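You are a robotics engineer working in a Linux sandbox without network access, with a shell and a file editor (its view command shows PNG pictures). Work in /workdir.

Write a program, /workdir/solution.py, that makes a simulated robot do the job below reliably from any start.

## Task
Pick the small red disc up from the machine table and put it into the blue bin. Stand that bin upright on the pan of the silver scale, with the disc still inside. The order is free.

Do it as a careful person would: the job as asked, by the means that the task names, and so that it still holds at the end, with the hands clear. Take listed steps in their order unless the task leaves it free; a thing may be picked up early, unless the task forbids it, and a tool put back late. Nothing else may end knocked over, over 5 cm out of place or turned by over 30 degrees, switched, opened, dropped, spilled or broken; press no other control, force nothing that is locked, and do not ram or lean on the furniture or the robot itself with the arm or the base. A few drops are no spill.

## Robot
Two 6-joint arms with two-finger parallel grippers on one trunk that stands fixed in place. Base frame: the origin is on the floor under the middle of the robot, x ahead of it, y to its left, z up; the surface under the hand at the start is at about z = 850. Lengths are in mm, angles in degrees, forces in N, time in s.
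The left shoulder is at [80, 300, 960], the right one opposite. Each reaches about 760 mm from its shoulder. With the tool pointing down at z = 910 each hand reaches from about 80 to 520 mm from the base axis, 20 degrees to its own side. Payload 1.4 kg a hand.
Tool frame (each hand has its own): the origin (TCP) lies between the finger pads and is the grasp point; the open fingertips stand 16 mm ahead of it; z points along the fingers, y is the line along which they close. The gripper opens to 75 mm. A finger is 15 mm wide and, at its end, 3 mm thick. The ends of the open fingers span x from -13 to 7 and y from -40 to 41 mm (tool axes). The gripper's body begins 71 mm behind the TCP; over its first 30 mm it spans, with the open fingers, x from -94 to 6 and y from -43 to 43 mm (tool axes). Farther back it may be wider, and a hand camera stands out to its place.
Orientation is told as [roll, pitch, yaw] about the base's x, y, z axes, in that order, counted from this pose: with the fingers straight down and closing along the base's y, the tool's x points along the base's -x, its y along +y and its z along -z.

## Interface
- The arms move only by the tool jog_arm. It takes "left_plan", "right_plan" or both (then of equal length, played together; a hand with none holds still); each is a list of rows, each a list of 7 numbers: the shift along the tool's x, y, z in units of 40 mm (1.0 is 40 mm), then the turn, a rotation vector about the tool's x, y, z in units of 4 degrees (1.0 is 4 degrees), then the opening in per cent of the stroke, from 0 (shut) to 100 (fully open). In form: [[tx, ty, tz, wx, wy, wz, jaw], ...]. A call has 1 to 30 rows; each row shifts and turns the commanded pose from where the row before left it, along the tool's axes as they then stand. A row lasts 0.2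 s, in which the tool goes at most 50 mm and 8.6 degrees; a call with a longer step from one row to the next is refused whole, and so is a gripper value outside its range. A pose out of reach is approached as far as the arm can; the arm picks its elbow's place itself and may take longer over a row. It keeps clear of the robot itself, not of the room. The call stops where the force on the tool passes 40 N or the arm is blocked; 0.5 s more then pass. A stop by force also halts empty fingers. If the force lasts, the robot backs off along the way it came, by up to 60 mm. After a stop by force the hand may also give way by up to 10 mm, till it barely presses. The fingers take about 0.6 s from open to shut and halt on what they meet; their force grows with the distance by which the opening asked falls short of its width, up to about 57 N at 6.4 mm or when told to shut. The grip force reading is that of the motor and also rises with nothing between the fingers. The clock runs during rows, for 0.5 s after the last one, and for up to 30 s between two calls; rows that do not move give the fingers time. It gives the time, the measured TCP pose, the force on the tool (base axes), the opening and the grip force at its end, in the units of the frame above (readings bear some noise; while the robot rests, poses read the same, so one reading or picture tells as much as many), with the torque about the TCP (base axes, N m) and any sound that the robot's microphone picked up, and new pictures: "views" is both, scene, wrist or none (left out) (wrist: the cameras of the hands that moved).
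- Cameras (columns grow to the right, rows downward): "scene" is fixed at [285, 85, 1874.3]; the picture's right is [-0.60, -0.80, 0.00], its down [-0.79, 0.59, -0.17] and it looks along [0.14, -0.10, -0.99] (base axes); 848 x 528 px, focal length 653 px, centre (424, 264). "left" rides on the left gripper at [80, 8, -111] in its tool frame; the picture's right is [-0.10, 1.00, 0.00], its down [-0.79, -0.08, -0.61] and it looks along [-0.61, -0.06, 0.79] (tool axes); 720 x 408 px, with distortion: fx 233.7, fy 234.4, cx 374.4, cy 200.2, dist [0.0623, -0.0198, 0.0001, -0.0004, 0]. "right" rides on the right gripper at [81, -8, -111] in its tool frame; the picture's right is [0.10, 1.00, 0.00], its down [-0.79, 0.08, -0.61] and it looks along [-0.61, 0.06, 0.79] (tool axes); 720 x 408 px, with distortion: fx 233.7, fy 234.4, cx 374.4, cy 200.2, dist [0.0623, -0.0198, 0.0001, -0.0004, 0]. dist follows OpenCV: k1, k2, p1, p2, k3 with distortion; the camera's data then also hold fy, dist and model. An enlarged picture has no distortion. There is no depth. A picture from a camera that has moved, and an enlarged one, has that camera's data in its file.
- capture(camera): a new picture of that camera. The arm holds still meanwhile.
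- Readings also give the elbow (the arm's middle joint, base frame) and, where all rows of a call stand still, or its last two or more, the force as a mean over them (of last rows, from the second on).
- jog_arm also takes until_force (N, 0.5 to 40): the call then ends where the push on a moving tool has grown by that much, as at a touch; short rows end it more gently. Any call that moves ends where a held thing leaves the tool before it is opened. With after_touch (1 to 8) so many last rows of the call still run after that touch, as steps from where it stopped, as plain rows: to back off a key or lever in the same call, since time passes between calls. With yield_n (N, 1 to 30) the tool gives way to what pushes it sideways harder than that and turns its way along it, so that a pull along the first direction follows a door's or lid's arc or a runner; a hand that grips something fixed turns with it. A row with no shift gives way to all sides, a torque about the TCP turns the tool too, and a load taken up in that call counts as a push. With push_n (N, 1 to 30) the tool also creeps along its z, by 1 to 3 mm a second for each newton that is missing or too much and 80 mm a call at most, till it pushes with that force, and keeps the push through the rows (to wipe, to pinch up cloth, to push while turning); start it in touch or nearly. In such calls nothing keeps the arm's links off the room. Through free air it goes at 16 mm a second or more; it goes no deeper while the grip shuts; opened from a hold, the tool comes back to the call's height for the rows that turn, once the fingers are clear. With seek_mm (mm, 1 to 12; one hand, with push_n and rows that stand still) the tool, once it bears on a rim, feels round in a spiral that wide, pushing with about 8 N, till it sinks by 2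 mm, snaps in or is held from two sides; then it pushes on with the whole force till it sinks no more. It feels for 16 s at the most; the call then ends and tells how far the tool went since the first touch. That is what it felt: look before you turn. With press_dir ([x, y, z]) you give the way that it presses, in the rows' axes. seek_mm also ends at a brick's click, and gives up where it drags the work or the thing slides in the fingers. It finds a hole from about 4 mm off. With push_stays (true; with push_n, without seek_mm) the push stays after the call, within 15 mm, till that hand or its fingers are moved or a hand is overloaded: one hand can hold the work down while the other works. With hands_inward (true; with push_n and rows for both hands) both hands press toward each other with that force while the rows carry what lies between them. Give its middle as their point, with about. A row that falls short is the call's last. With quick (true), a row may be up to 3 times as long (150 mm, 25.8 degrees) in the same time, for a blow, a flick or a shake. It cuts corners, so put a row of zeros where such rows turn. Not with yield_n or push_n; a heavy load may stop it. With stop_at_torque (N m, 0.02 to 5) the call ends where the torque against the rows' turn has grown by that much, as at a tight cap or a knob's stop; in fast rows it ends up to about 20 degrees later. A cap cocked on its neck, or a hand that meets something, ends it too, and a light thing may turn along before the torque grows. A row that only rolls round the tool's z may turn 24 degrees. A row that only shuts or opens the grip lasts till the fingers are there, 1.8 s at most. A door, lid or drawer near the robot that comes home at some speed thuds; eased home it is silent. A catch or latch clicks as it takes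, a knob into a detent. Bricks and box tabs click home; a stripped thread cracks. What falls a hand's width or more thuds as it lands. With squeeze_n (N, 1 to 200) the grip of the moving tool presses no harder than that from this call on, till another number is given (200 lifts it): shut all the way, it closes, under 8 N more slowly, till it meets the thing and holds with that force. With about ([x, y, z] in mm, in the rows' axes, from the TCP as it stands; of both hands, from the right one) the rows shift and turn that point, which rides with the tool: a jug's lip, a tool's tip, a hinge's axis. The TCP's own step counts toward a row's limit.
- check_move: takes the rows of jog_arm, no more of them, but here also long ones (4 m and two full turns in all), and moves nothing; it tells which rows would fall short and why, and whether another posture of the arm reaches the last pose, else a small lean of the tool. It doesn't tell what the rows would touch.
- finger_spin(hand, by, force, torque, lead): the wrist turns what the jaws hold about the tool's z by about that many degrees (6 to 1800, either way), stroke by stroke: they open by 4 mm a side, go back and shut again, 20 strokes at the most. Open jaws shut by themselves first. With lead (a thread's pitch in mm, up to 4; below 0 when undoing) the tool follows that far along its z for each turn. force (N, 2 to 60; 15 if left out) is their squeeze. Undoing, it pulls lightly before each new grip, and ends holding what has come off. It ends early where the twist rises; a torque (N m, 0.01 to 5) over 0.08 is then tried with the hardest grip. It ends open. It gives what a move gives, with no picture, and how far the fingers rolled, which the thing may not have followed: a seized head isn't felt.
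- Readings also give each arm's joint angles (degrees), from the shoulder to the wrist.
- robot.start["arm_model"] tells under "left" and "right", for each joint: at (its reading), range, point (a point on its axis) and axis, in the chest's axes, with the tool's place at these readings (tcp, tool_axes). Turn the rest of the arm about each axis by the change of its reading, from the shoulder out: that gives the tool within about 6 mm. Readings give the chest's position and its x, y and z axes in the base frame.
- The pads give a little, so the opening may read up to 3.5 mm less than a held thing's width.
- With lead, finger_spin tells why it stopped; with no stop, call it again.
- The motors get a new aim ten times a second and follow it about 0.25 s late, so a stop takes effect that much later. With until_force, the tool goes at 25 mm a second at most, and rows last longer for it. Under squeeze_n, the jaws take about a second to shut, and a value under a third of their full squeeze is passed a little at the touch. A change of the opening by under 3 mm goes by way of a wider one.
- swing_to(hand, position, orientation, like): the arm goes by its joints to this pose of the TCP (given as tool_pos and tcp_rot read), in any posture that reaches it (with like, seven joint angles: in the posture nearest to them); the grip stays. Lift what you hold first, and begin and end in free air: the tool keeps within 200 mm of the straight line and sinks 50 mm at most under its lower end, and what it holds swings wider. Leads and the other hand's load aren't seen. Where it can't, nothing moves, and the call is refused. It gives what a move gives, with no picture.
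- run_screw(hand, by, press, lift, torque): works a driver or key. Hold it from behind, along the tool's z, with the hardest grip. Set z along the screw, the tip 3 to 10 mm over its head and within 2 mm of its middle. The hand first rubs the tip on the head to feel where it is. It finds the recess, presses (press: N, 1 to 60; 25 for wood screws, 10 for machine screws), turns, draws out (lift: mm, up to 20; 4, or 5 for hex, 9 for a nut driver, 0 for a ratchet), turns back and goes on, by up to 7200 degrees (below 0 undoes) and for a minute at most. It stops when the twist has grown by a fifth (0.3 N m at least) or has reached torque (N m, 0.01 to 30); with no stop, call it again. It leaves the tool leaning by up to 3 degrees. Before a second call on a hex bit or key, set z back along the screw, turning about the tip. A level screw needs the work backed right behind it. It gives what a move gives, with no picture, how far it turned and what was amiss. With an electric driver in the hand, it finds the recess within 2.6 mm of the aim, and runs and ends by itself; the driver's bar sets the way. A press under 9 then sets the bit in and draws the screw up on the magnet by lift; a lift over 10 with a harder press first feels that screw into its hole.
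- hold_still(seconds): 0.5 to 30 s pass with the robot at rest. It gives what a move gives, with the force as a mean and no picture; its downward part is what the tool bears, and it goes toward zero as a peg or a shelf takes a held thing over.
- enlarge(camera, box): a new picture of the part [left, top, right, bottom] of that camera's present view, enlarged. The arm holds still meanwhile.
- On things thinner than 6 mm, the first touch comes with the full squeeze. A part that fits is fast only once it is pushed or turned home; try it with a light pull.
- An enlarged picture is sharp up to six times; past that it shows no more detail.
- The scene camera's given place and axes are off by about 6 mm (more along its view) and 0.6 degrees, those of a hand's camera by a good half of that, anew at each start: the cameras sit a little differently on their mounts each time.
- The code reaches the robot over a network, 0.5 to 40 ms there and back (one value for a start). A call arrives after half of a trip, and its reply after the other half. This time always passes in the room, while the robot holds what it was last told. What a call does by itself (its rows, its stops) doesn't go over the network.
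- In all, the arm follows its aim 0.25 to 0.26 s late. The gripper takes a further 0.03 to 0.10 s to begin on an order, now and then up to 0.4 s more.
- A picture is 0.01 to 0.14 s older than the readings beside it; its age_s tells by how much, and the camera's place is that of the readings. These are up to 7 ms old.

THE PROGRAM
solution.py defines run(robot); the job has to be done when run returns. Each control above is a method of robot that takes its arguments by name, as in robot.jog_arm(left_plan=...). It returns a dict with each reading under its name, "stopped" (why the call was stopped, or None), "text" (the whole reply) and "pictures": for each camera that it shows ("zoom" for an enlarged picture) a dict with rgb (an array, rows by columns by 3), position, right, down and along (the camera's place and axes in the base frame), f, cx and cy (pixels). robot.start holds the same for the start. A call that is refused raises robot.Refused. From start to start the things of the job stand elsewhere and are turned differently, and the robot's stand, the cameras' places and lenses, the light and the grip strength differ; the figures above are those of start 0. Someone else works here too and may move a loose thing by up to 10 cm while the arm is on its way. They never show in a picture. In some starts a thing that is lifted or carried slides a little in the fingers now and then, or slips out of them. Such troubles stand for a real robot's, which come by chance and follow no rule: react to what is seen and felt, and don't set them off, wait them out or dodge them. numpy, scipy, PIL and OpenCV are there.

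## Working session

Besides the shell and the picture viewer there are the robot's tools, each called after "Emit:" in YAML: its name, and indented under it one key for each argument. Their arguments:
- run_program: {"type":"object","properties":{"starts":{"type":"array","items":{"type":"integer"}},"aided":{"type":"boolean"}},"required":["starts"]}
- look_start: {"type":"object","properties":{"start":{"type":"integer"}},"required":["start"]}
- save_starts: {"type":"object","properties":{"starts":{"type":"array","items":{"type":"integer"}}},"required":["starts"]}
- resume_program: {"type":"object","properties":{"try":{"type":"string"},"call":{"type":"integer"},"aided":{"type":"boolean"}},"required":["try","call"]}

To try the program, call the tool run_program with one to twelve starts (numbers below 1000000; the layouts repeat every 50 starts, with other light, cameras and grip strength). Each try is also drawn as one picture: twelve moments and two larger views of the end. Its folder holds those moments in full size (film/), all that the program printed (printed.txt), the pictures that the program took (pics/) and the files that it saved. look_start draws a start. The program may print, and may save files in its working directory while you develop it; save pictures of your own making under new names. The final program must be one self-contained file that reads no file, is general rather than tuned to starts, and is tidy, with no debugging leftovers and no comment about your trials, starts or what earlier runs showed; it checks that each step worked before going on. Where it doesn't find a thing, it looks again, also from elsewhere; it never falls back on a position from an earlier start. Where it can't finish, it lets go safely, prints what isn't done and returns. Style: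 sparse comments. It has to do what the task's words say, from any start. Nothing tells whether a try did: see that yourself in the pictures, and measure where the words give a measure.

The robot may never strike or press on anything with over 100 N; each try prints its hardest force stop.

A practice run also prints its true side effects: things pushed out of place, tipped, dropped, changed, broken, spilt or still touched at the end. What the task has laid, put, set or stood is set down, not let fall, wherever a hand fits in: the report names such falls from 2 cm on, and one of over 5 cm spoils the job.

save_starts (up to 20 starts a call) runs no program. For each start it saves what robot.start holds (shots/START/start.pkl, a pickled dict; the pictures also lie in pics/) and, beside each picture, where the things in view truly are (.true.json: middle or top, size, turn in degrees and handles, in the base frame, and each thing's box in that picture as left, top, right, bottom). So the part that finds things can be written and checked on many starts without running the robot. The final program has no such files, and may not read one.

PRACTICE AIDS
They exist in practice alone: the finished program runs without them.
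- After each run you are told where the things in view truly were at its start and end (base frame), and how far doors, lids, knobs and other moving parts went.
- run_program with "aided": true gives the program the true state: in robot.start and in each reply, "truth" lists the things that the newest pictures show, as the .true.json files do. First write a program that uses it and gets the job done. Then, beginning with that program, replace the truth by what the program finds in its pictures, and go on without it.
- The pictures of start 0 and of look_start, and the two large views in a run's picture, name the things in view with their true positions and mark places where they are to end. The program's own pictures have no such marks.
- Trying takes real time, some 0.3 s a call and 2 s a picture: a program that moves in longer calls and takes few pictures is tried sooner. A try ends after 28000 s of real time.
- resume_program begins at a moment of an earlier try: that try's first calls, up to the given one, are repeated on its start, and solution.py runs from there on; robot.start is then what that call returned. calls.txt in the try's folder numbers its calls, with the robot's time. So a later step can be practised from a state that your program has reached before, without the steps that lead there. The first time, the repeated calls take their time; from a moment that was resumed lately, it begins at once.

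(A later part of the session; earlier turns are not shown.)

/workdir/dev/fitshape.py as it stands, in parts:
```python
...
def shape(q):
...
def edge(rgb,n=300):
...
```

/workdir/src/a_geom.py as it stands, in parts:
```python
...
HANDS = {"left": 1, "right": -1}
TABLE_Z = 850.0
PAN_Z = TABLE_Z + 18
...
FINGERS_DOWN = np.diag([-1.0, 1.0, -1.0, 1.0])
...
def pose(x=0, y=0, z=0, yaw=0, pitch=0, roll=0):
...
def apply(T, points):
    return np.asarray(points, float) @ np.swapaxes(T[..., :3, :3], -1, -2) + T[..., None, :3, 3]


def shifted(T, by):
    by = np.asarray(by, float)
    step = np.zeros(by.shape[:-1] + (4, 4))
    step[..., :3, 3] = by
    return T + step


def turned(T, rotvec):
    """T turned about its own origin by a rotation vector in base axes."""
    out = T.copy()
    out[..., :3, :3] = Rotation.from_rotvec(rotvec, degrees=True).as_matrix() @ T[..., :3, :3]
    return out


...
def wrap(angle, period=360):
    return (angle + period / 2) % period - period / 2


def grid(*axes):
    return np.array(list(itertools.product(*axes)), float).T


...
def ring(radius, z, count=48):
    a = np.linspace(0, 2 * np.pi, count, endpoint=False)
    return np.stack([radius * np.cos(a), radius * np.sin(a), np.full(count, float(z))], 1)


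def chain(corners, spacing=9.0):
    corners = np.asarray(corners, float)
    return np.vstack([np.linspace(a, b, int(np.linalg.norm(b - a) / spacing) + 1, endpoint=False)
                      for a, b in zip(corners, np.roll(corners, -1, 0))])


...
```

```bash
cd /workdir; cat > dev/tips0.py <<'E'
exec(open('src/a_geom.py').read())
import pickle
ims={'left':[],'right':[]}; M={'left':[],'right':[]}
k=6
for s in range(40):
    st=pickle.load(open(f'shots/{s}/start.pkl','rb'))
    for h in HANDS:
        p=st['pictures'][h]; r=st[h+'_tcp_rot']; T=pose(*st[h+'_tool_pos'],r[2],r[1],r[0])@FINGERS_DOWN
        C=np.eye(4); C[:3,:3]=np.array([p['right'],p['down'],p['along']]).T; C[:3,3]=p['position']
        m=np.linalg.inv(T)@C; M[h].append(np.r_[m[:3,3],m[:3,2],m[:3,0],p['f'],p['cx'],p['cy']])
        # rectify on the plane x=7 of the tool
        Y,Z=np.meshgrid(np.arange(-70,70,1/k),np.arange(-25,30,1/k))
        Q=apply(np.linalg.inv(m),np.stack([Y*0+7,Y,Z],-1).reshape(-1,3))
        u=cv2.projectPoints(Q,np.zeros(3),np.zeros(3),np.array([[p['f'],0,p['cx']],[0,p['fy'],p['cy']],[0,0,1]]),p['dist'])[0].reshape(Y.shape+(2,)).astype(np.float32)-.5
        ims[h].append(cv2.remap(p['rgb'][:,:,::-1].copy(),u[...,0],u[...,1],cv2.INTER_CUBIC))
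np.set_printoptions(suppress=True,precision=3,linewidth=150)
out=[]
for h in HANDS:
    print(h,np.mean(M[h],0),'\n   ',np.std(M[h],0))
    row=[]
    for im in (np.mean(ims[h],0).astype(np.uint8),ims[h][1],ims[h][3]):
        g=im.copy()
        for v in range(-70,71,10): cv2.line(g,((v+70)*k,0),((v+70)*k,999),(0,255,255) if v%40 else (0,0,255),1)
        for v in range(-20,31,10): cv2.line(g,(0,(v+25)*k),(999,(v+25)*k),(0,255,255) if v else (0,0,255),1)
        row.append(cv2.addWeighted(im,.7,g,.3,0))
    out.append(np.vstack(row))
cv2.imwrite('pics/a.png',cv2.resize(np.hstack(out),None,fx=.75,fy=.75,interpolation=cv2.INTER_AREA))
E
python3 dev/tips0.py
```

```text
left [  80.068    7.952 -110.724   -0.609   -0.06     0.791   -0.098    0.995    0.     233.7    374.4    200.2  ] 
    [0.881 0.952 0.336 0.001 0.001 0.001 0.001 0.    0.001 0.    0.    0.   ]
right [  80.363   -7.863 -110.515   -0.609    0.059    0.791    0.097    0.995    0.     233.7    374.4    200.2  ] 
    [0.344 0.278 0.282 0.001 0.001 0.001 0.001 0.    0.001 0.    0.    0.   ]
```

View /workdir/pics/a.png

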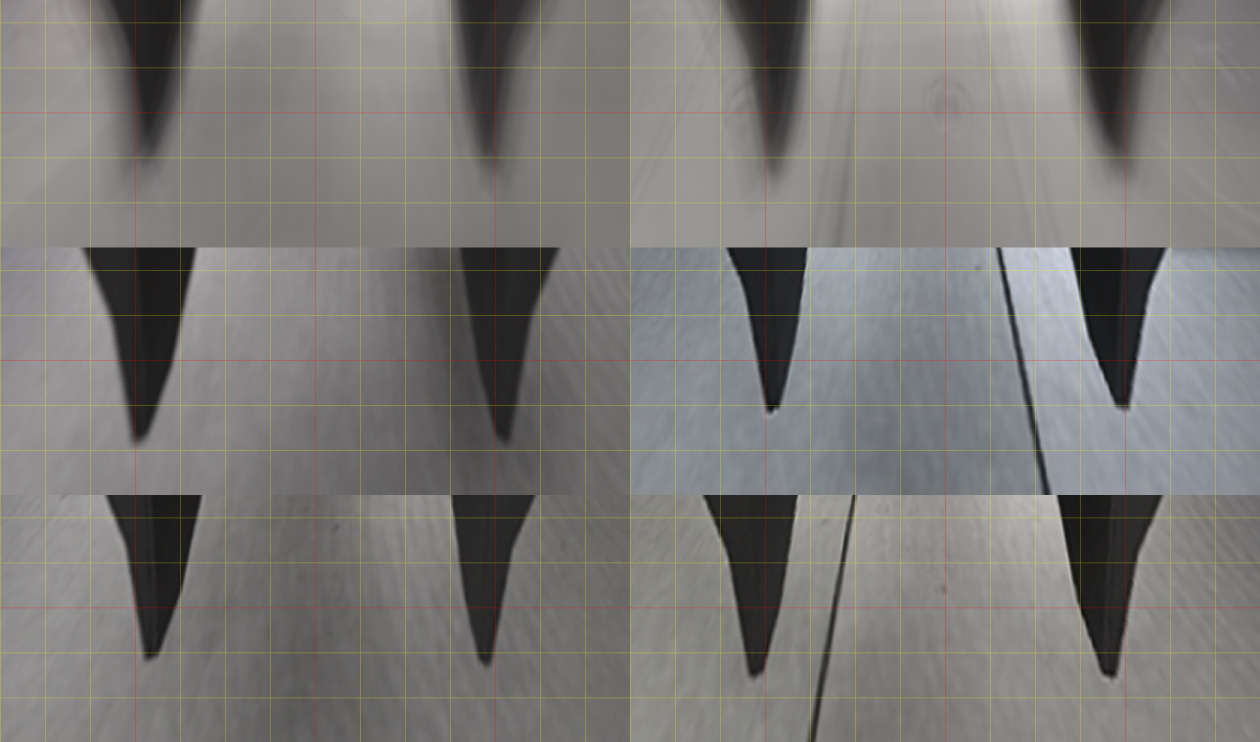

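```bash
cd /workdir; cat > src/c_vision.py <<'E'


# ---------------------------------------------------------------- vision

class View:
    """An undistorted picture with its camera."""

    def __init__(self, picture, offset=0.0):
        self.rgb = np.asarray(picture["rgb"])
        self.origin = np.asarray(picture["position"], float) + offset
        self.axes = np.array([picture["right"], picture["down"], picture["along"]], float)
        self.f = float(picture["f"])
        self.centre = np.array([picture["cx"], picture["cy"]]) - 0.5

    def project(self, points):
        p = (np.asarray(points, float) - self.origin) @ self.axes.T
        return self.centre + self.f * p[..., :2] / np.maximum(p[..., 2:], 1.0)

    def on_level(self, pixel, z):
        ray = np.append((np.asarray(pixel) - self.centre) / self.f, 1.0) @ self.axes
        return self.origin + ray * (z - self.origin[2]) / ray[2]

    def mm_per_pixel(self, point):
        return max((point - self.origin) @ self.axes[2], 1.0) / self.f

    def sample(self, points):
        pixels = self.project(points).astype(np.float32)
        return cv2.remap(self.rgb, pixels[..., 0], pixels[..., 1], cv2.INTER_LINEAR, borderMode=cv2.BORDER_REPLICATE)

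    def from_above(self, frame, half_size, step):
        """The xy plane of a frame, with rows along x and columns along y."""
        x, y = np.meshgrid(*[np.arange(-h, h + step / 2, step) for h in half_size], indexing="ij")
        return self.sample(apply(frame, np.stack([x, y, 0 * x], -1)))


RED, BLUE = 0, 2


def purity(rgb, channel):
    smooth = cv2.GaussianBlur(rgb.astype(np.float32), (0, 0), 0.8)
    return (smooth[..., channel] - np.delete(smooth, channel, -1).max(-1)) / (smooth[..., channel] + 6)


def colour_mask(rgb, channel):
    mask = purity(rgb, channel) > 0.42
    if channel == RED:
        red, green, blue = np.moveaxis(rgb.astype(float), -1, 0)
        mask &= green - blue < 0.3 * (red - blue)
    return cv2.morphologyEx(mask.astype(np.uint8), cv2.MORPH_CLOSE, np.ones((3, 3), np.uint8))


def blobs(view, channel, z):
    """Patches of a colour as (area in mm2, middle on the level z), the largest first."""
    _, _, stats, middles = cv2.connectedComponentsWithStats(colour_mask(view.rgb, channel))
    found = []
    for pixels, middle in zip(stats[1:, cv2.CC_STAT_AREA], middles[1:]):
        point = view.on_level(middle, z)
        if pixels >= 10 and 200 < point[0] < 950 and abs(point[1]) < 750:
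            found.append((pixels * view.mm_per_pixel(point) ** 2, point))
    return sorted(found, key=lambda blob: -blob[0])


def colour_edge(view, channel):
    """Sub-pixel points on the sharp outer border of a colour."""
    level, mask = purity(view.rgb, channel), colour_mask(view.rgb, channel)
    contours = cv2.findContours(mask, cv2.RETR_EXTERNAL, cv2.CHAIN_APPROX_NONE)[0]
    largest = max(map(cv2.contourArea, contours), default=0)
    steps = np.arange(-4, 4.1, 0.5)
    edges = [np.zeros((0, 2))]
    for contour in contours:
        if cv2.contourArea(contour) < max(200, 0.04 * largest):
            continue
        points = contour[:, 0].astype(float)
        normals = (np.roll(points, -4, 0) - np.roll(points, 4, 0))[:, ::-1] * [-1, 1]
        normals /= np.linalg.norm(normals, axis=1, keepdims=True) + 1e-9
        across = points[:, None] + normals[:, None] * steps[:, None]
        profile = map_coordinates(level, [across[..., 1], across[..., 0]], order=1, mode="nearest")
        inner, outer = profile[:, :3].mean(1, keepdims=True), profile[:, -3:].mean(1, keepdims=True)
        outer = np.maximum(outer, -0.1)
        offset = np.clip((profile - outer) / np.maximum(inner - outer, 1e-3), 0, 1).sum(1, keepdims=True) * 0.5 - 4.25
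        inside = ((points > 4) & (points < np.array(mask.shape[::-1]) - 5)).all(1)
        edges.append((points + normals * offset)[inside & (inner - outer > 0.25)[:, 0]])
    return np.vstack(edges)


def outline_distance(view, pieces, T, pixels):
    """Signed distance in pixels from the outline of a union of convex pieces."""
    distance = np.full(len(pixels), np.inf)
    for piece in pieces:
        corners = view.project(apply(T, piece))
        hull = corners[cv2.convexHull(corners.astype(np.float32), returnPoints=False)[:, 0]]
        normals = (np.roll(hull, -1, 0) - hull)[:, ::-1] * [1, -1]
        normals /= np.linalg.norm(normals, axis=1, keepdims=True) + 1e-9
        distance = np.minimum(distance, (pixels @ normals.T - (hull * normals).sum(1)).max(1))
    return distance


@dataclass
class Fit:
    pose: np.ndarray
    match: float = 0.0
    length: float = 0.0


def fit_outline(view, pieces, edge, guess, spread, scales=(8, 2, 0.6)):
    """Moves a shape till its outline lies on the edge; spread is the doubt in the guess (mm, tilt, yaw)."""
    if len(edge) < 40:
        return Fit(guess)
    size = view.mm_per_pixel(guess[:3, 3])
    sample = edge[np.linspace(0, len(edge) - 1, 200).astype(int)]
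    doubt = np.repeat(spread, (3, 2, 1))

    def moved(x):
        return turned(shifted(guess, x[:3]), x[3:])

    def residuals(x, scale):
        miss = outline_distance(view, pieces, moved(x), sample) * size / scale
        return np.r_[np.sign(miss) * np.sqrt(np.log1p(miss ** 2)), x / doubt]

    x = np.zeros(6)
    for scale in scales:
        x = least_squares(residuals, x, args=(scale,), ftol=1e-3, xtol=1e-4, max_nfev=25).x
    miss = outline_distance(view, pieces, moved(x), sample) * size
    match = np.mean(np.exp(-0.5 * (miss / 0.8) ** 2))
    return Fit(moved(x), match, match * len(edge) * size)


def onto_level(view, T, z):
    """The pose slid along the line of sight to the height z."""
    return shifted(T, view.on_level(view.project(T[:3, 3]), z) - T[:3, 3])


def dark_discs(view):
    """Dark round things of the red disc's size on the table."""
    step, frame, half = 2.0, pose(550, 0, TABLE_Z + 4), (300, 620)
    top = view.from_above(frame, half, step).max(-1).astype(np.float32)
    inner = cv2.dilate(top, cv2.getStructuringElement(cv2.MORPH_ELLIPSE, (15, 15)))
    around = np.sort([np.roll(top, np.round(p[:2] / step).astype(int), (0, 1)) for p in ring(27, 0, 16)], 0)[4]
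    count, _, _, middles = cv2.connectedComponentsWithStats((inner < 0.65 * around).astype(np.uint8))
    return [shifted(frame, [*(middle[::-1] * step - half), -4]) for middle in middles[1:count]]


def scale_marks():
    """Points with normals on the scale's outline, its display and its button."""
    def rounded(middle, half, radius, spacing):
        a = np.radians(np.arange(0, 360, 15) + 7.5)
        arc = np.stack([np.cos(a), np.sin(a)], 1)
        points = chain(middle + np.sign(arc) * (np.array(half) - radius) + radius * arc, spacing)
        normals = (np.roll(points, -1, 0) - np.roll(points, 1, 0))[:, ::-1] * [1, -1]
        return points, normals / np.linalg.norm(normals, axis=1, keepdims=True)

    return rounded((-18, 0), (109.5, 84.5), 18, 4), rounded((-104, 4), (12.5, 31), 1, 4), rounded((-104, -55), (9.5, 9.5), 9.5, 4)


SCALE_OUTLINE, SCALE_DISPLAY, SCALE_BUTTON = scale_marks()


class EdgeMap:
    """The edges on the level of the pan around a point, as directions of doubled angle."""

    def __init__(self, view, middle, half_size, step, blur):
        self.step, self.corner = step, np.asarray(middle[:2]) - half_size
        top = view.from_above(pose(middle[0], middle[1], PAN_Z), half_size, step)
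        self.grey = np.log(top.astype(np.float32).mean(-1) + 15)
        dx, dy = np.gradient(cv2.GaussianBlur(self.grey, (0, 0), 0.6))
        weight = 1 / (dx ** 2 + dy ** 2 + 0.025 ** 2)
        self.field = [cv2.GaussianBlur(part * weight, (0, 0), blur) for part in (dx ** 2 - dy ** 2, 2 * dx * dy)]

    def at(self, image, points):
        return map_coordinates(image, np.moveaxis((points - self.corner) / self.step, -1, 0), order=1, mode="nearest")

    def support(self, marks, x, y, yaw):
        turn = pose(yaw=yaw)[:2, :2]
        points, (nx, ny) = marks[0] @ turn.T + [x, y], turn @ marks[1].T
        return np.mean(self.at(self.field[0], points) * (nx ** 2 - ny ** 2) + self.at(self.field[1], points) * 2 * nx * ny)

    def score(self, place):
        return sum(weight * self.support(marks, *place)
                   for weight, marks in ((0.6, SCALE_OUTLINE), (0.2, SCALE_DISPLAY), (0.2, SCALE_BUTTON)))

    def refine(self, place, size):
        simplex = np.vstack([place, place + np.diag([size, size, size / 2])])
        best = minimize(lambda p: -self.score(p), place, method="Nelder-Mead",
                        options={"initial_simplex": simplex, "xatol": 0.2, "fatol": 1e-3})
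        return -best.fun, best.x


def scale_guesses(view):
    """Places (x, y, yaw) where the picture may show the scale, the likeliest first."""
    edges = EdgeMap(view, (600, 0), (400, 660), 2.0, 1.2)
    middle, reach_px = np.array([-18.0, 0.0]), 72
    peaks = []
    for yaw in range(0, 180, 3):
        turn = pose(yaw=yaw)[:2, :2]
        cells = tuple(np.round((SCALE_OUTLINE[0] - middle) @ turn.T / edges.step).astype(int).T + reach_px)
        nx, ny = turn @ SCALE_OUTLINE[1].T
        response = 0
        for field, weights in zip(edges.field, (nx ** 2 - ny ** 2, 2 * nx * ny)):
            kernel = np.zeros((2 * reach_px + 1,) * 2, np.float32)
            np.add.at(kernel, cells, weights / len(weights))
            response = response + cv2.matchTemplate(field, kernel, cv2.TM_CCORR)
        for cell in np.argwhere((response == cv2.dilate(response, np.ones((9, 9), np.uint8))) & (response > 0.1)):
            peaks.append((response[tuple(cell)], edges.corner + (cell + reach_px) * edges.step, yaw))
    places = [np.append(centre - pose(yaw=yaw + flip)[:2, :2] @ middle, yaw + flip)
              for _, centre, yaw in sorted(peaks, key=lambda peak: -peak[0])[:150] for flip in (0, 180)]
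    places = sorted(places, key=lambda place: -edges.score(place))[:8]
    return [place for _, place in sorted((edges.refine(place, 3) for place in places), key=lambda fit: -fit[0])]


def fingertips(view, tcp, opening):
    """Where the two fingertips show on the plane of the fingers' straight edge, or None."""
    step, tips = 0.2, []
    for side in (-1, 1):
        y, z = np.meshgrid(side * (opening / 2 + 1) + np.arange(-20, 20, step), np.arange(-18, 28, step))
        patch = view.sample(apply(tcp, np.stack([np.full_like(y, 7), y, z], -1))).max(-1)
        dark, light = np.percentile(patch[:40], 10), np.percentile(patch[100:], 50)
        _, labels = cv2.connectedComponents((patch < (dark + light) / 2).astype(np.uint8))
        top = labels[0][labels[0] > 0]
        if light < 1.6 * dark or not len(top):
            return None
        finger = labels == np.bincount(top).argmax()
        widths = finger.sum(1) * step
        end = np.flatnonzero(widths > 1.2).max()
        if not (90 < end < len(widths) - 10 and widths[end - 8] < 6 and 4 < widths[end - 50] < 13):
            return None
        tips.append((7, y[end - 8][finger[end - 8]].mean(), z[end, 0]))
    return np.array(tips)
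E
cat > dev/t_vis.py <<'E'
import time
exec(open('src/a_geom.py').read()+open('src/c_vision.py').read())
import json,pickle
np.set_printoptions(suppress=True,precision=1,linewidth=150)
for s in range(40):
    st=pickle.load(open(f'shots/{s}/start.pkl','rb')); v=View(st['pictures']['scene'])
    d={x['name']:x for x in json.load(open(f'shots/{s}/pics/000_scene.true.json'))['things']}
    t0=time.time(); g=scale_guesses(v); t1=time.time()-t0
    e=EdgeMap(v,(600,0),(400,660),2.,1.2); p=d['parts scale pan']
    o=dark_discs(v); k=np.array(d['black disc']['centre'][:2])
    print(s,f'{t1:.1f}s',g[0]-[*p['top'][:2],p['yaw']+90],'%.2f'%e.score(g[0]),['%.2f'%e.support(m,*g[0]) for m in(SCALE_OUTLINE,SCALE_DISPLAY,SCALE_BUTTON)],
     'red',[(int(a),q[:2]-d['red disc']['centre'][:2]) for a,q in blobs(v,RED,854)],'blue',[int(a) for a,q in blobs(v,BLUE,900)][:3],'blk',[T[:2,3]-k for T in o])
E
python3 dev/t_vis.py | sed 's/array//g'
```

```text
0 2.3s [-10.4   9.1 361. ] 0.35 ['0.44', '0.40', '0.02'] red [(1269, ([-11.9,   4.4]))] blue [13900] blk [([-193., -235.]), ([-193.3, -224.3]), ([-193., -187.]), ([-193.,   49.]), ([-192.,   65.]), ([-134. ,  111.5]), ([-12.,   1.])]
1 2.6s [ -0.4  -1.9 360.3] 0.56 ['0.69', '0.10', '0.61'] red [(1195, ([-1.4, -3.3]))] blue [15556] blk [([-220.3,   83.3]), ([-3.2, -4.9])]
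2 2.1s [-10.8  -6.3  -0.5] 0.40 ['0.45', '0.07', '0.59'] red [(1179, ([-12.2, -11.6]))] blue [16414] blk [([-195.8,  187.5]), ([-200.,  301.]), ([-120.7,   68.2]), ([218.6, 296.7])]
3 2.3s [  2.7  -8.3 360.1] 0.50 ['0.53', '0.36', '0.53'] red [(1283, ([  5.5, -10.7]))] blue [14720] blk [([  6.5, -11.5]), ([ 258., -890.]), ([ 258., -886.])]
4 2.2s [ -1.5   1.7 360.1] 0.32 ['0.48', '0.14', '0.01'] red [(1271, ([1.8, 4.5]))] blue [16483] blk [([-195.5,  187.8]), ([2.9, 4.6])]
5 2.5s [ 3.  -0.2  0.6] 0.50 ['0.59', '0.17', '0.56'] red [(1208, ([ 4. , -1.2]))] blue [15636] blk [([-93.8, 177.8]), ([ 8., -3.])]
6 3.0s [351.9 343.5 270.5] 0.30 ['0.36', '0.09', '0.32'] red [(1249, ([ -4.3, -23.3]))] blue [14099] blk [([ -2.3, -22.8]), ([  14., -535.])]
7 2.3s [ -1.7  -7.4 359.4] 0.55 ['0.62', '0.28', '0.59'] red [(1241, ([ 2.9, -6.2]))] blue [15977] blk [([-345., -690.]), ([-283.8,   75.8]), ([-233.9,  295.7]), ([ 3.5, -6.4])]
8 2.2s [371.9 131.3  -2. ] 0.33 ['0.44', '0.20', '0.16'] red [(1064, ([-4.5, 16.7]))] blue [13767] blk [([-3.9, 15.6])]
9 2.5s [  7.8  -9.4 360.8] 0.47 ['0.61', '0.21', '0.33'] red [(1322, ([ 2.5, -6.6]))] blue [15997] blk [([-233.6, -681.6]), ([ 2.7, -6. ])]
10 2.4s [ -0.9 -10.7   0.9] 0.51 ['0.54', '0.32', '0.62'] red [(1329, ([-6.2, -7. ]))] blue [13402] blk [([-239.3, -719.3]), ([-241.8,   35.8]), ([-6.5, -8.8])]
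11 2.6s [  1.7 -14.5   0.8] 0.53 ['0.62', '0.15', '0.63'] red [(1245, ([ -0.8, -14.3]))] blue [13822] blk [([-187.5,   30. ]), ([-184., -706.])]
12 2.5s [  0.6  -5.9 360.8] 0.46 ['0.49', '0.43', '0.40'] red [(1289, ([ -0.2, -10.4]))] blue [15175] blk [([-224.4, -692.5])]
13 2.3s [ 13.7  10.  360.3] 0.49 ['0.56', '0.20', '0.54'] red [(1228, ([12.6,  4.5]))] blue [15533] blk [([-315.7, -660.2])]
14 2.5s [ -2.5   0.3 359.9] 0.44 ['0.50', '0.12', '0.60'] red [(1229, ([-5. , -5.5]))] blue [14813] blk [([-197.1,  113. ]), ([-195.,  215.]), ([-131.6, -670.2]), ([-121.6,   59. ])]
15 2.5s [ 3.2 -9.7  0.6] 0.52 ['0.61', '0.34', '0.44'] red [(1280, ([ 0.8, -7.4]))] blue [16551] blk [([-278.3, -870.7]), ([-267., -883.]), ([-209., -704.]), ([-209., -697.])]
16 2.4s [ 16.6 -13.4   0. ] 0.32 ['0.48', '0.05', '0.10'] red [(1301, ([13.5, -7.3]))] blue [15996] blk [([14. , -6.4])]
17 2.5s [ -8.6  -1.7 360.1] 0.57 ['0.65', '0.36', '0.56'] red [(1279, ([-10. ,  -0.6]))] blue [16327] blk [([-252.4,   84.1]), ([-8.3, -1.8])]
18 2.6s [338.5 180.9 180.5] 0.32 ['0.43', '0.22', '0.10'] red [(1291, ([-13.4,  -7.2]))] blue [16549] blk [([-198.,  -40.]), ([-198.,  -36.]), ([-200.,   82.]), ([-200.,   90.]), ([-199.3,  274.7]), ([-196.,   41.]), ([-196.,   51.]), ([-196.,   71.]), ([-196.,  109.]), ([-15.6,  -7.6])]
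19 3.6s [5.  5.3 1. ] 0.56 ['0.64', '0.28', '0.60'] red [(1272, ([1.2, 5.4]))] blue [15310] blk [([-297.1,   57.8]), ([-291.6, -685.2]), ([0.3, 3.4])]
20 2.6s [-17.1  -0.8   0.4] 0.52 ['0.53', '0.37', '0.62'] red [(1249, ([-15. ,   2.1]))] blue [16437] blk [([-199., -170.]), ([-198.2,  -56. ]), ([-198.,    9.]), ([-200.,   27.]), ([-198.,   45.]), ([-17.3,   3. ]), ([ 383. , -780.9])]
21 2.5s [ 3.8 11.4  0.6] 0.42 ['0.44', '0.38', '0.40'] red [(1228, ([2.6, 5.7]))] blue [15369] blk []
22 2.5s [-0.3  7.2  0.7] 0.49 ['0.52', '0.28', '0.59'] red [(1232, ([0.7, 4.4]))] blue [15487] blk [([-244., -690.]), ([-175.,  244.]), ([-162., -666.]), ([-161.1,  289.8]), ([2.3, 4.1])]
23 2.5s [  9.4 -13.6  -0. ] 0.55 ['0.62', '0.28', '0.62'] red [(1176, ([ 10.2, -18.5]))] blue [14004] blk [([-305.3, -770.7]), ([-299.3,   89.3]), ([-301.7,  187.9]), ([-300., -768.]), ([-292., -764.]), ([-290. ,  199.7]), ([-294.,  202.]), ([-234., -730.]), ([-230., -728.]), ([-220.,  -12.])]
24 3.6s [8.6 8.5 0.1] 0.51 ['0.59', '0.27', '0.49'] red [(1301, ([9.7, 7.5]))] blue [14432] blk []
25 2.3s [-15.  -11.9   1.8] 0.39 ['0.50', '0.45', '0.02'] red [(1185, ([-17.1, -12. ]))] blue [15646] blk [([-351.,  -86.]), ([-350.,  -75.]), ([-301.1,  161.3]), ([-16.2, -12.8])]
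26 2.4s [ 6.6 -8.4  0.1] 0.42 ['0.47', '0.12', '0.59'] red [(1231, ([ 7.7, -7.5]))] blue [14817] blk [([ 7.7, -7.4])]
27 2.5s [-0.9 -4.3  0. ] 0.42 ['0.53', '0.39', '0.10'] red [(1227, ([ 0.7, -4.7]))] blue [13425] blk [([-54.,  76.]), ([ 1.4, -4.8]), ([  36., -769.]), ([  36., -764.])]
28 2.3s [-9.1  7.9 -0.3] 0.63 ['0.72', '0.39', '0.57'] red [(1271, ([-7.6, 11.6]))] blue [15626] blk [([-194. , -630.3]), ([-194.2, -612.2]), ([-194.1, -559.3]), ([-194.3, -520. ]), ([-193.7, -463.2]), ([-193., -434.]), ([-194., -428.]), ([-33., -33.]), ([  -14., -1056.]), ([  -12., -1048.]), ([  -10., -1040.]), ([-7.5, 11.2])]
29 2.2s [  5.5 -14.2  -0.1] 0.53 ['0.57', '0.41', '0.54'] red [(1266, ([  5.6, -16.2]))] blue [13775] blk [([-206.5, -375.5]), ([-205. , -368.7]), ([-204.8, -353.3]), ([  5.3, -17.2])]
30 2.0s [-1.2  1.   0.6] 0.45 ['0.51', '0.13', '0.59'] red [(864, ([ -1.5, -10.4]))] blue [14085] blk [([-197., -718.]), ([-178.6,    0.7])]
31 2.2s [-12.6  -0.6 360.2] 0.49 ['0.57', '0.19', '0.52'] red [(1162, ([-9.3, -6. ]))] blue [13714] blk [([-299., -840.]), ([-287. , -839.4]), ([-292.,  185.]), ([-228.,   66.]), ([-228., -665.]), ([-10.7,  -8.6])]
32 1.9s [-41.2  -9.5 179.8] 0.27 ['0.43', '0.05', '-0.00'] red [(1250, ([ -2.2, -10.9]))] blue [12387] blk [([-198., -599.]), ([ -2.5, -11.4])]
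33 2.2s [-10.5  -0.    0.4] 0.54 ['0.62', '0.28', '0.55'] red [(1296, ([-7.8, -1.6]))] blue [13268] blk [([-315., -689.]), ([-315.,   35.]), ([ -62., -690.]), ([ -53., -690.]), ([-7.8, -5.1])]
34 2.2s [ 4.6 -7.4 -0. ] 0.33 ['0.40', '0.06', '0.38'] red [(1243, ([ 4.2, -9.4]))] blue [13213] blk [([-198.5, -253.7]), ([-166.4,  209.8]), ([  2.9, -11.6])]
35 1.9s [ -4.6  -9.4 359.2] 0.44 ['0.54', '0.25', '0.34'] red [(1188, ([ -1. , -13.1]))] blue [14351] blk [([-346., -480.]), ([-339.7, -886.3]), ([-283.3,  141.4]), ([-196., -522.]), ([ -0.7, -16. ]), ([200.7, 348. ])]
36 2.2s [-2.7 -0.9  0.3] 0.52 ['0.61', '0.27', '0.53'] red [(1155, ([-3.2, -3.1]))] blue [14192] blk [([-296.3, -741.3]), ([-298.4,  204.2]), ([-283., -751.]), ([-232.,   49.]), ([-2. , -5.3])]
37 2.1s [  2.3  -6.3 360.4] 0.29 ['0.46', '0.05', '0.01'] red [(1276, ([ -0.7, -10. ]))] blue [15942] blk [([-132.5,  186. ]), ([-122.,  194.]), ([-119.,  296.]), ([-54.2, 134.2]), ([ -1.1, -10.8])]
38 2.3s [-5.   4.6  0.8] 0.34 ['0.33', '0.11', '0.60'] red [(1205, ([ 0.4, -0.4]))] blue [14476] blk [([-242.,  541.]), ([-0.5, -1.3])]
39 2.2s [-0.1  0.6  0.9] 0.36 ['0.36', '0.18', '0.57'] red [(1204, ([-0.7,  4.8]))] blue [14186] blk [([-186., -314.]), ([-186., -308.]), ([-107.,  366.]), ([-0.5,  5.1])]
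```

```bash
cd /workdir; cat > dev/t_scale.py <<'E'
exec(open('src/a_geom.py').read()+open('src/c_vision.py').read())
import json,pickle
L=pickle.load(open('runs/003_start0/log.pkl','rb'))
v=View([o for t,o in L if t=='zoom'][2]['pictures']['zoom'])
e=EdgeMap(v,(498,-226),(150,150),.5,2); 
b=minimize(lambda p:-e.support(SCALE_OUTLINE,*p),[498,-226,1],method='Nelder-Mead',options={'initial_simplex':np.array([498,-226,1])+np.vstack([[0,0,0],np.eye(3)*2])}); print(b.x,b.fun)
k=3
im=v.from_above(pose(b.x[0],b.x[1],PAN_Z,b.x[2]),(140,100),1/k)[:,:,::-1].copy()
g=im.copy()
for a in range(-100,101,10): cv2.line(g,((a+100)*k,0),((a+100)*k,999),(0,255,255) if a%50 else (0,0,255),1)
for a in range(-140,141,10): cv2.line(g,(0,(a+140)*k),(999,(a+140)*k),(0,255,255) if a%50 else (0,0,255),1)
im=cv2.addWeighted(im,.8,g,.2,0)
for m in(SCALE_OUTLINE,SCALE_DISPLAY,SCALE_BUTTON):
    for p in m[0]: cv2.circle(im,(int((p[1]+100)*k),int((p[0]+140)*k)),1,(255,0,0),-1)
ims=[]
for s in (20,21,25,26,39,10,17,31):
    st=pickle.load(open(f'shots/{s}/start.pkl','rb')); v=View(st['pictures']['scene']); p=scale_guesses(v)[0]
    ims.append(cv2.resize(v.from_above(pose(p[0],p[1],PAN_Z,p[2]),(140,100),1)[:,:,::-1],(200,280)))
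ims.append(ims[0]*0)
cv2.imwrite('pics/a.png',np.hstack([im[:840],np.vstack([np.hstack(ims[i:i+3]) for i in(0,3,6)])]))
E
python3 dev/t_scale.py
```

```text
[ 498.08636088 -225.15763228    0.55180745] -0.4456038153587295
```

View /workdir/pics/a.png

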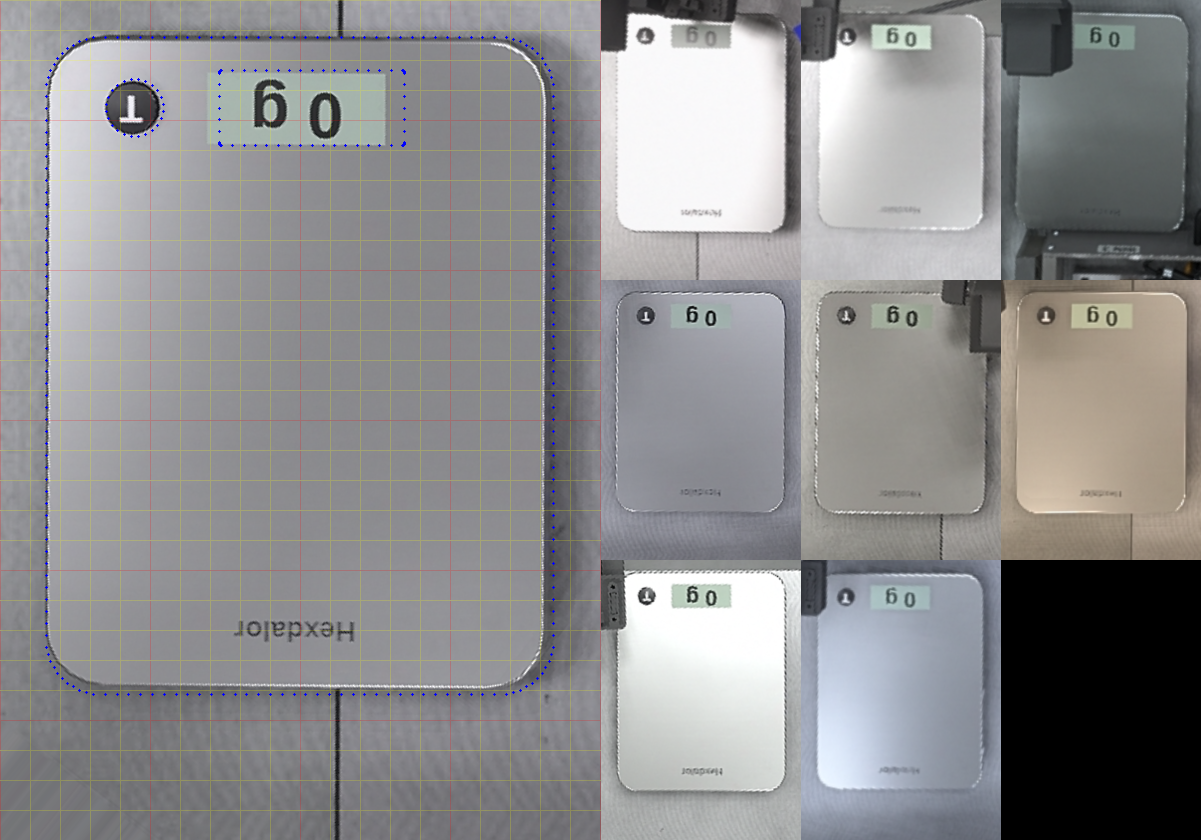

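```bash
cd /workdir; python3 - <<'E'
s=open('src/c_vision.py').read()
s=s.replace("""    return rounded((-18, 0), (109.5, 84.5), 18, 4), rounded((-104, 4), (12.5, 31), 1, 4), rounded((-104, -55), (9.5, 9.5), 9.5, 4)
""","""    return rounded((-18, 0), (109.3, 84.3), 18, 4), rounded((-104, 0), (12, 30), 1, 4), rounded((-104, -55), (9, 9), 9, 4)
""")
s=s.replace("SCALE_OUTLINE, SCALE_DISPLAY, SCALE_BUTTON = scale_marks()\n","SCALE_OUTLINE, SCALE_DISPLAY, SCALE_BUTTON = scale_marks()\nPAN_POINTS = grid(range(-75, 60, 12), range(-66, 67, 12)).T\n")
s=s.replace("""        self.grey = np.log(top.astype(np.float32).mean(-1) + 15)
        dx, dy = np.gradient(cv2.GaussianBlur(self.grey, (0, 0), 0.6))
""","""        dx, dy = np.gradient(cv2.GaussianBlur(np.log(top.astype(np.float32).mean(-1) + 15), (0, 0), 0.6))
""")
s=s.replace("""for part in (dx ** 2 - dy ** 2, 2 * dx * dy)]
""","""for part in (dx ** 2 - dy ** 2, 2 * dx * dy)]
        bare = 1 - cv2.dilate(colour_mask(top, BLUE), np.ones((7, 7), np.uint8))
        self.clutter = cv2.GaussianBlur(((dx ** 2 + dy ** 2) * weight * bare) ** 2, (0, 0), 6 / step)
""")
s=s.replace("""        return sum(weight * self.support(marks, *place)
                   for weight, marks in ((0.6, SCALE_OUTLINE), (0.2, SCALE_DISPLAY), (0.2, SCALE_BUTTON)))
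""","""        clutter = self.at(self.clutter, PAN_POINTS @ pose(yaw=place[2])[:2, :2].T + place[:2]).mean()
        return sum(weight * self.support(marks, *place)
                   for weight, marks in ((0.6, SCALE_OUTLINE), (0.2, SCALE_DISPLAY), (0.2, SCALE_BUTTON))) - clutter
""")
s=s.replace("""    peaks = []
    for yaw in range(0, 180, 3):""","""    clutter = cv2.blur(edges.clutter, (55, 55))[reach_px:-reach_px, reach_px:-reach_px]
    peaks = []
    for yaw in range(0, 180, 4):""")
s=s.replace("response = 0\n","response = -0.7 * clutter\n")
s=s.replace("[:150] for flip","[:40] for flip").replace("edges.score(place))[:8]","edges.score(place))[:6]")
s=s.replace('''    """Places (x, y, yaw) where the picture may show the scale, the likeliest first."""''','''    """Scores and places (x, y, yaw) where the picture may show the scale, the likeliest first."""''')
s=s.replace("    return [place for _, place in sorted((edges.refine(place, 3) for place in places), key=lambda fit: -fit[0])]","    return sorted((edges.refine(place, 3) for place in places), key=lambda fit: -fit[0])")
open('src/c_vision.py','w').write(s)
E
cat > dev/t_vis.py <<'E'
import time
exec(open('src/a_geom.py').read()+open('src/c_vision.py').read())
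import json,pickle
np.set_printoptions(suppress=True,precision=1,linewidth=150)
tips={h:[] for h in HANDS}
for s in range(40):
    st=pickle.load(open(f'shots/{s}/start.pkl','rb')); v=View(st['pictures']['scene'])
    d={x['name']:x for x in json.load(open(f'shots/{s}/pics/000_scene.true.json'))['things']}
    t0=time.time(); g=scale_guesses(v); t1=time.time()-t0
    p=d['parts scale pan']; e=g[0][1]-[*p['top'][:2],p['yaw']+90]; e[2]=wrap(e[2])
    print(s,f'{t1:.1f}s',e,['%.2f'%a for a,b in g[:3]],end=' | ' if s%2==0 else '\n')
    for h in HANDS:
        p=dict(st['pictures'][h]); r=st[h+'_tcp_rot']; T=pose(*st[h+'_tool_pos'],r[2],r[1],r[0])@FINGERS_DOWN
        K=np.array([[p['f'],0,p['cx']-.5],[0,p['fy'],p['cy']-.5],[0,0,1]]); K2=np.array([[700,0,399.5],[0,700,299.5],[0,0,1]])
        m=cv2.initUndistortRectifyMap(K,p['dist'],None,K2,(800,600),cv2.CV_32FC1)
        p.update(rgb=cv2.remap(p['rgb'],*m,cv2.INTER_CUBIC),f=700,cx=400,cy=300)
        t=fingertips(View(p),T,st[h+'_opening'])
        if t is not None: tips[h].append(t[:,1:].ravel())
for h in HANDS: print(h,len(tips[h]),np.mean(tips[h],0),np.std(tips[h],0), np.std(np.array(tips[h])@[1,0,-1,0]),np.std(np.array(tips[h])@[0,1,0,-1]))
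E
python3 dev/t_vis.py
```

```text
0 1.3s [-10.1   9.4   0.4] ['0.34', '0.34', '0.34'] | 1 1.3s [-0.7 -1.9  0.1] ['0.55', '0.55', '0.55']
2 1.3s [-10.9  -5.5  -0.2] ['0.38', '0.38', '0.38'] | 3 1.4s [ 2.9 -8.   0. ] ['0.51', '0.51', '0.51']
4 1.3s [-1.3  1.9 -0.1] ['0.34', '0.34', '0.34'] | 5 1.3s [3.  0.  0.4] ['0.51', '0.51', '0.51']
6 1.3s [  5.3 153.6 -12.5] ['0.23', '0.23', '0.19'] | 7 1.2s [-1.6 -7.2 -0.7] ['0.55', '0.55', '0.55']
8 1.2s [ 97.1 270.  -33.2] ['0.20', '0.19', '0.18'] | 9 1.5s [ 7.8 -9.3  0.7] ['0.47', '0.47', '0.47']
10 1.6s [ -0.9 -10.4   0.6] ['0.52', '0.52', '0.52'] | 11 1.4s [  1.7 -14.5   0.7] ['0.53', '0.53', '0.53']
12 1.3s [ 1.  -5.5  0.5] ['0.35', '0.35', '0.35'] | 13 1.1s [13.7  9.9  0.2] ['0.48', '0.48', '0.48']
14 1.6s [-2.8  1.   0. ] ['0.44', '0.44', '0.43'] | 15 1.1s [ 3.2 -9.5  0.3] ['0.51', '0.51', '0.51']
16 1.2s [ 16.9 -13.1   0. ] ['0.32', '0.32', '0.32'] | 17 1.4s [-8.8 -1.8 -0.1] ['0.58', '0.58', '0.58']
18 1.1s [-48.4 171.1 176.1] ['0.23', '0.23', '0.22'] | 19 1.2s [5.1 5.5 0.8] ['0.56', '0.56', '0.56']
20 1.3s [-17.   -0.9   0.1] ['0.53', '0.53', '0.31'] | 21 1.4s [ 4.  11.8  0.1] ['0.42', '0.42', '0.42']
22 1.4s [-0.1  7.2  0.6] ['0.50', '0.50', '0.50'] | 23 1.1s [  9.3 -13.2  -0.3] ['0.56', '0.56', '0.56']
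24 1.2s [8.9 9.  0.1] ['0.50', '0.50', '0.50'] | 25 1.8s [-15.2 -11.2   0.4] ['0.36', '0.36', '0.34']
26 1.1s [ 6.8 -8.1  0. ] ['0.42', '0.42', '0.42'] | 27 1.1s [-0.9 -3.6 -0.3] ['0.39', '0.39', '0.39']
28 1.2s [-9.   8.1 -0.4] ['0.63', '0.63', '0.63'] | 29 1.1s [  5.3 -12.9  -0.3] ['0.53', '0.53', '0.53']
30 1.2s [-0.9  0.3  0. ] ['0.45', '0.45', '0.45'] | 31 1.2s [-12.7  -0.6   0.2] ['0.50', '0.50', '0.50']
32 1.5s [ 52.5 180.9  14.3] ['0.17', '0.15', '0.15'] | 33 1.6s [-10.3   0.1   0.1] ['0.54', '0.54', '0.54']
34 1.3s [ 5.  -7.1 -0.1] ['0.22', '0.21', '0.21'] | 35 1.5s [-4.3 -9.  -1.2] ['0.44', '0.44', '0.44']
36 1.4s [-2.7 -1.   0.1] ['0.54', '0.54', '0.54'] | 37 1.7s [ 327.5  743.8 -180. ] ['0.22', '0.22', '0.20']
38 1.7s [-4.   1.2 -0.9] ['0.29', '0.29', '0.29'] | 39 1.8s [0.2 1.  0.7] ['0.35', '0.35', '0.35']
left 35 [-38.2  13.5  38.8  13.7] [2.7 4.3 2.7 4.3] 3.260143980794423 0.6272713828600023
right 30 [-38.   13.3  38.4  13.1] [2.6 4.2 2.7 4.1] 2.890292180539679 0.5842373946721745
```

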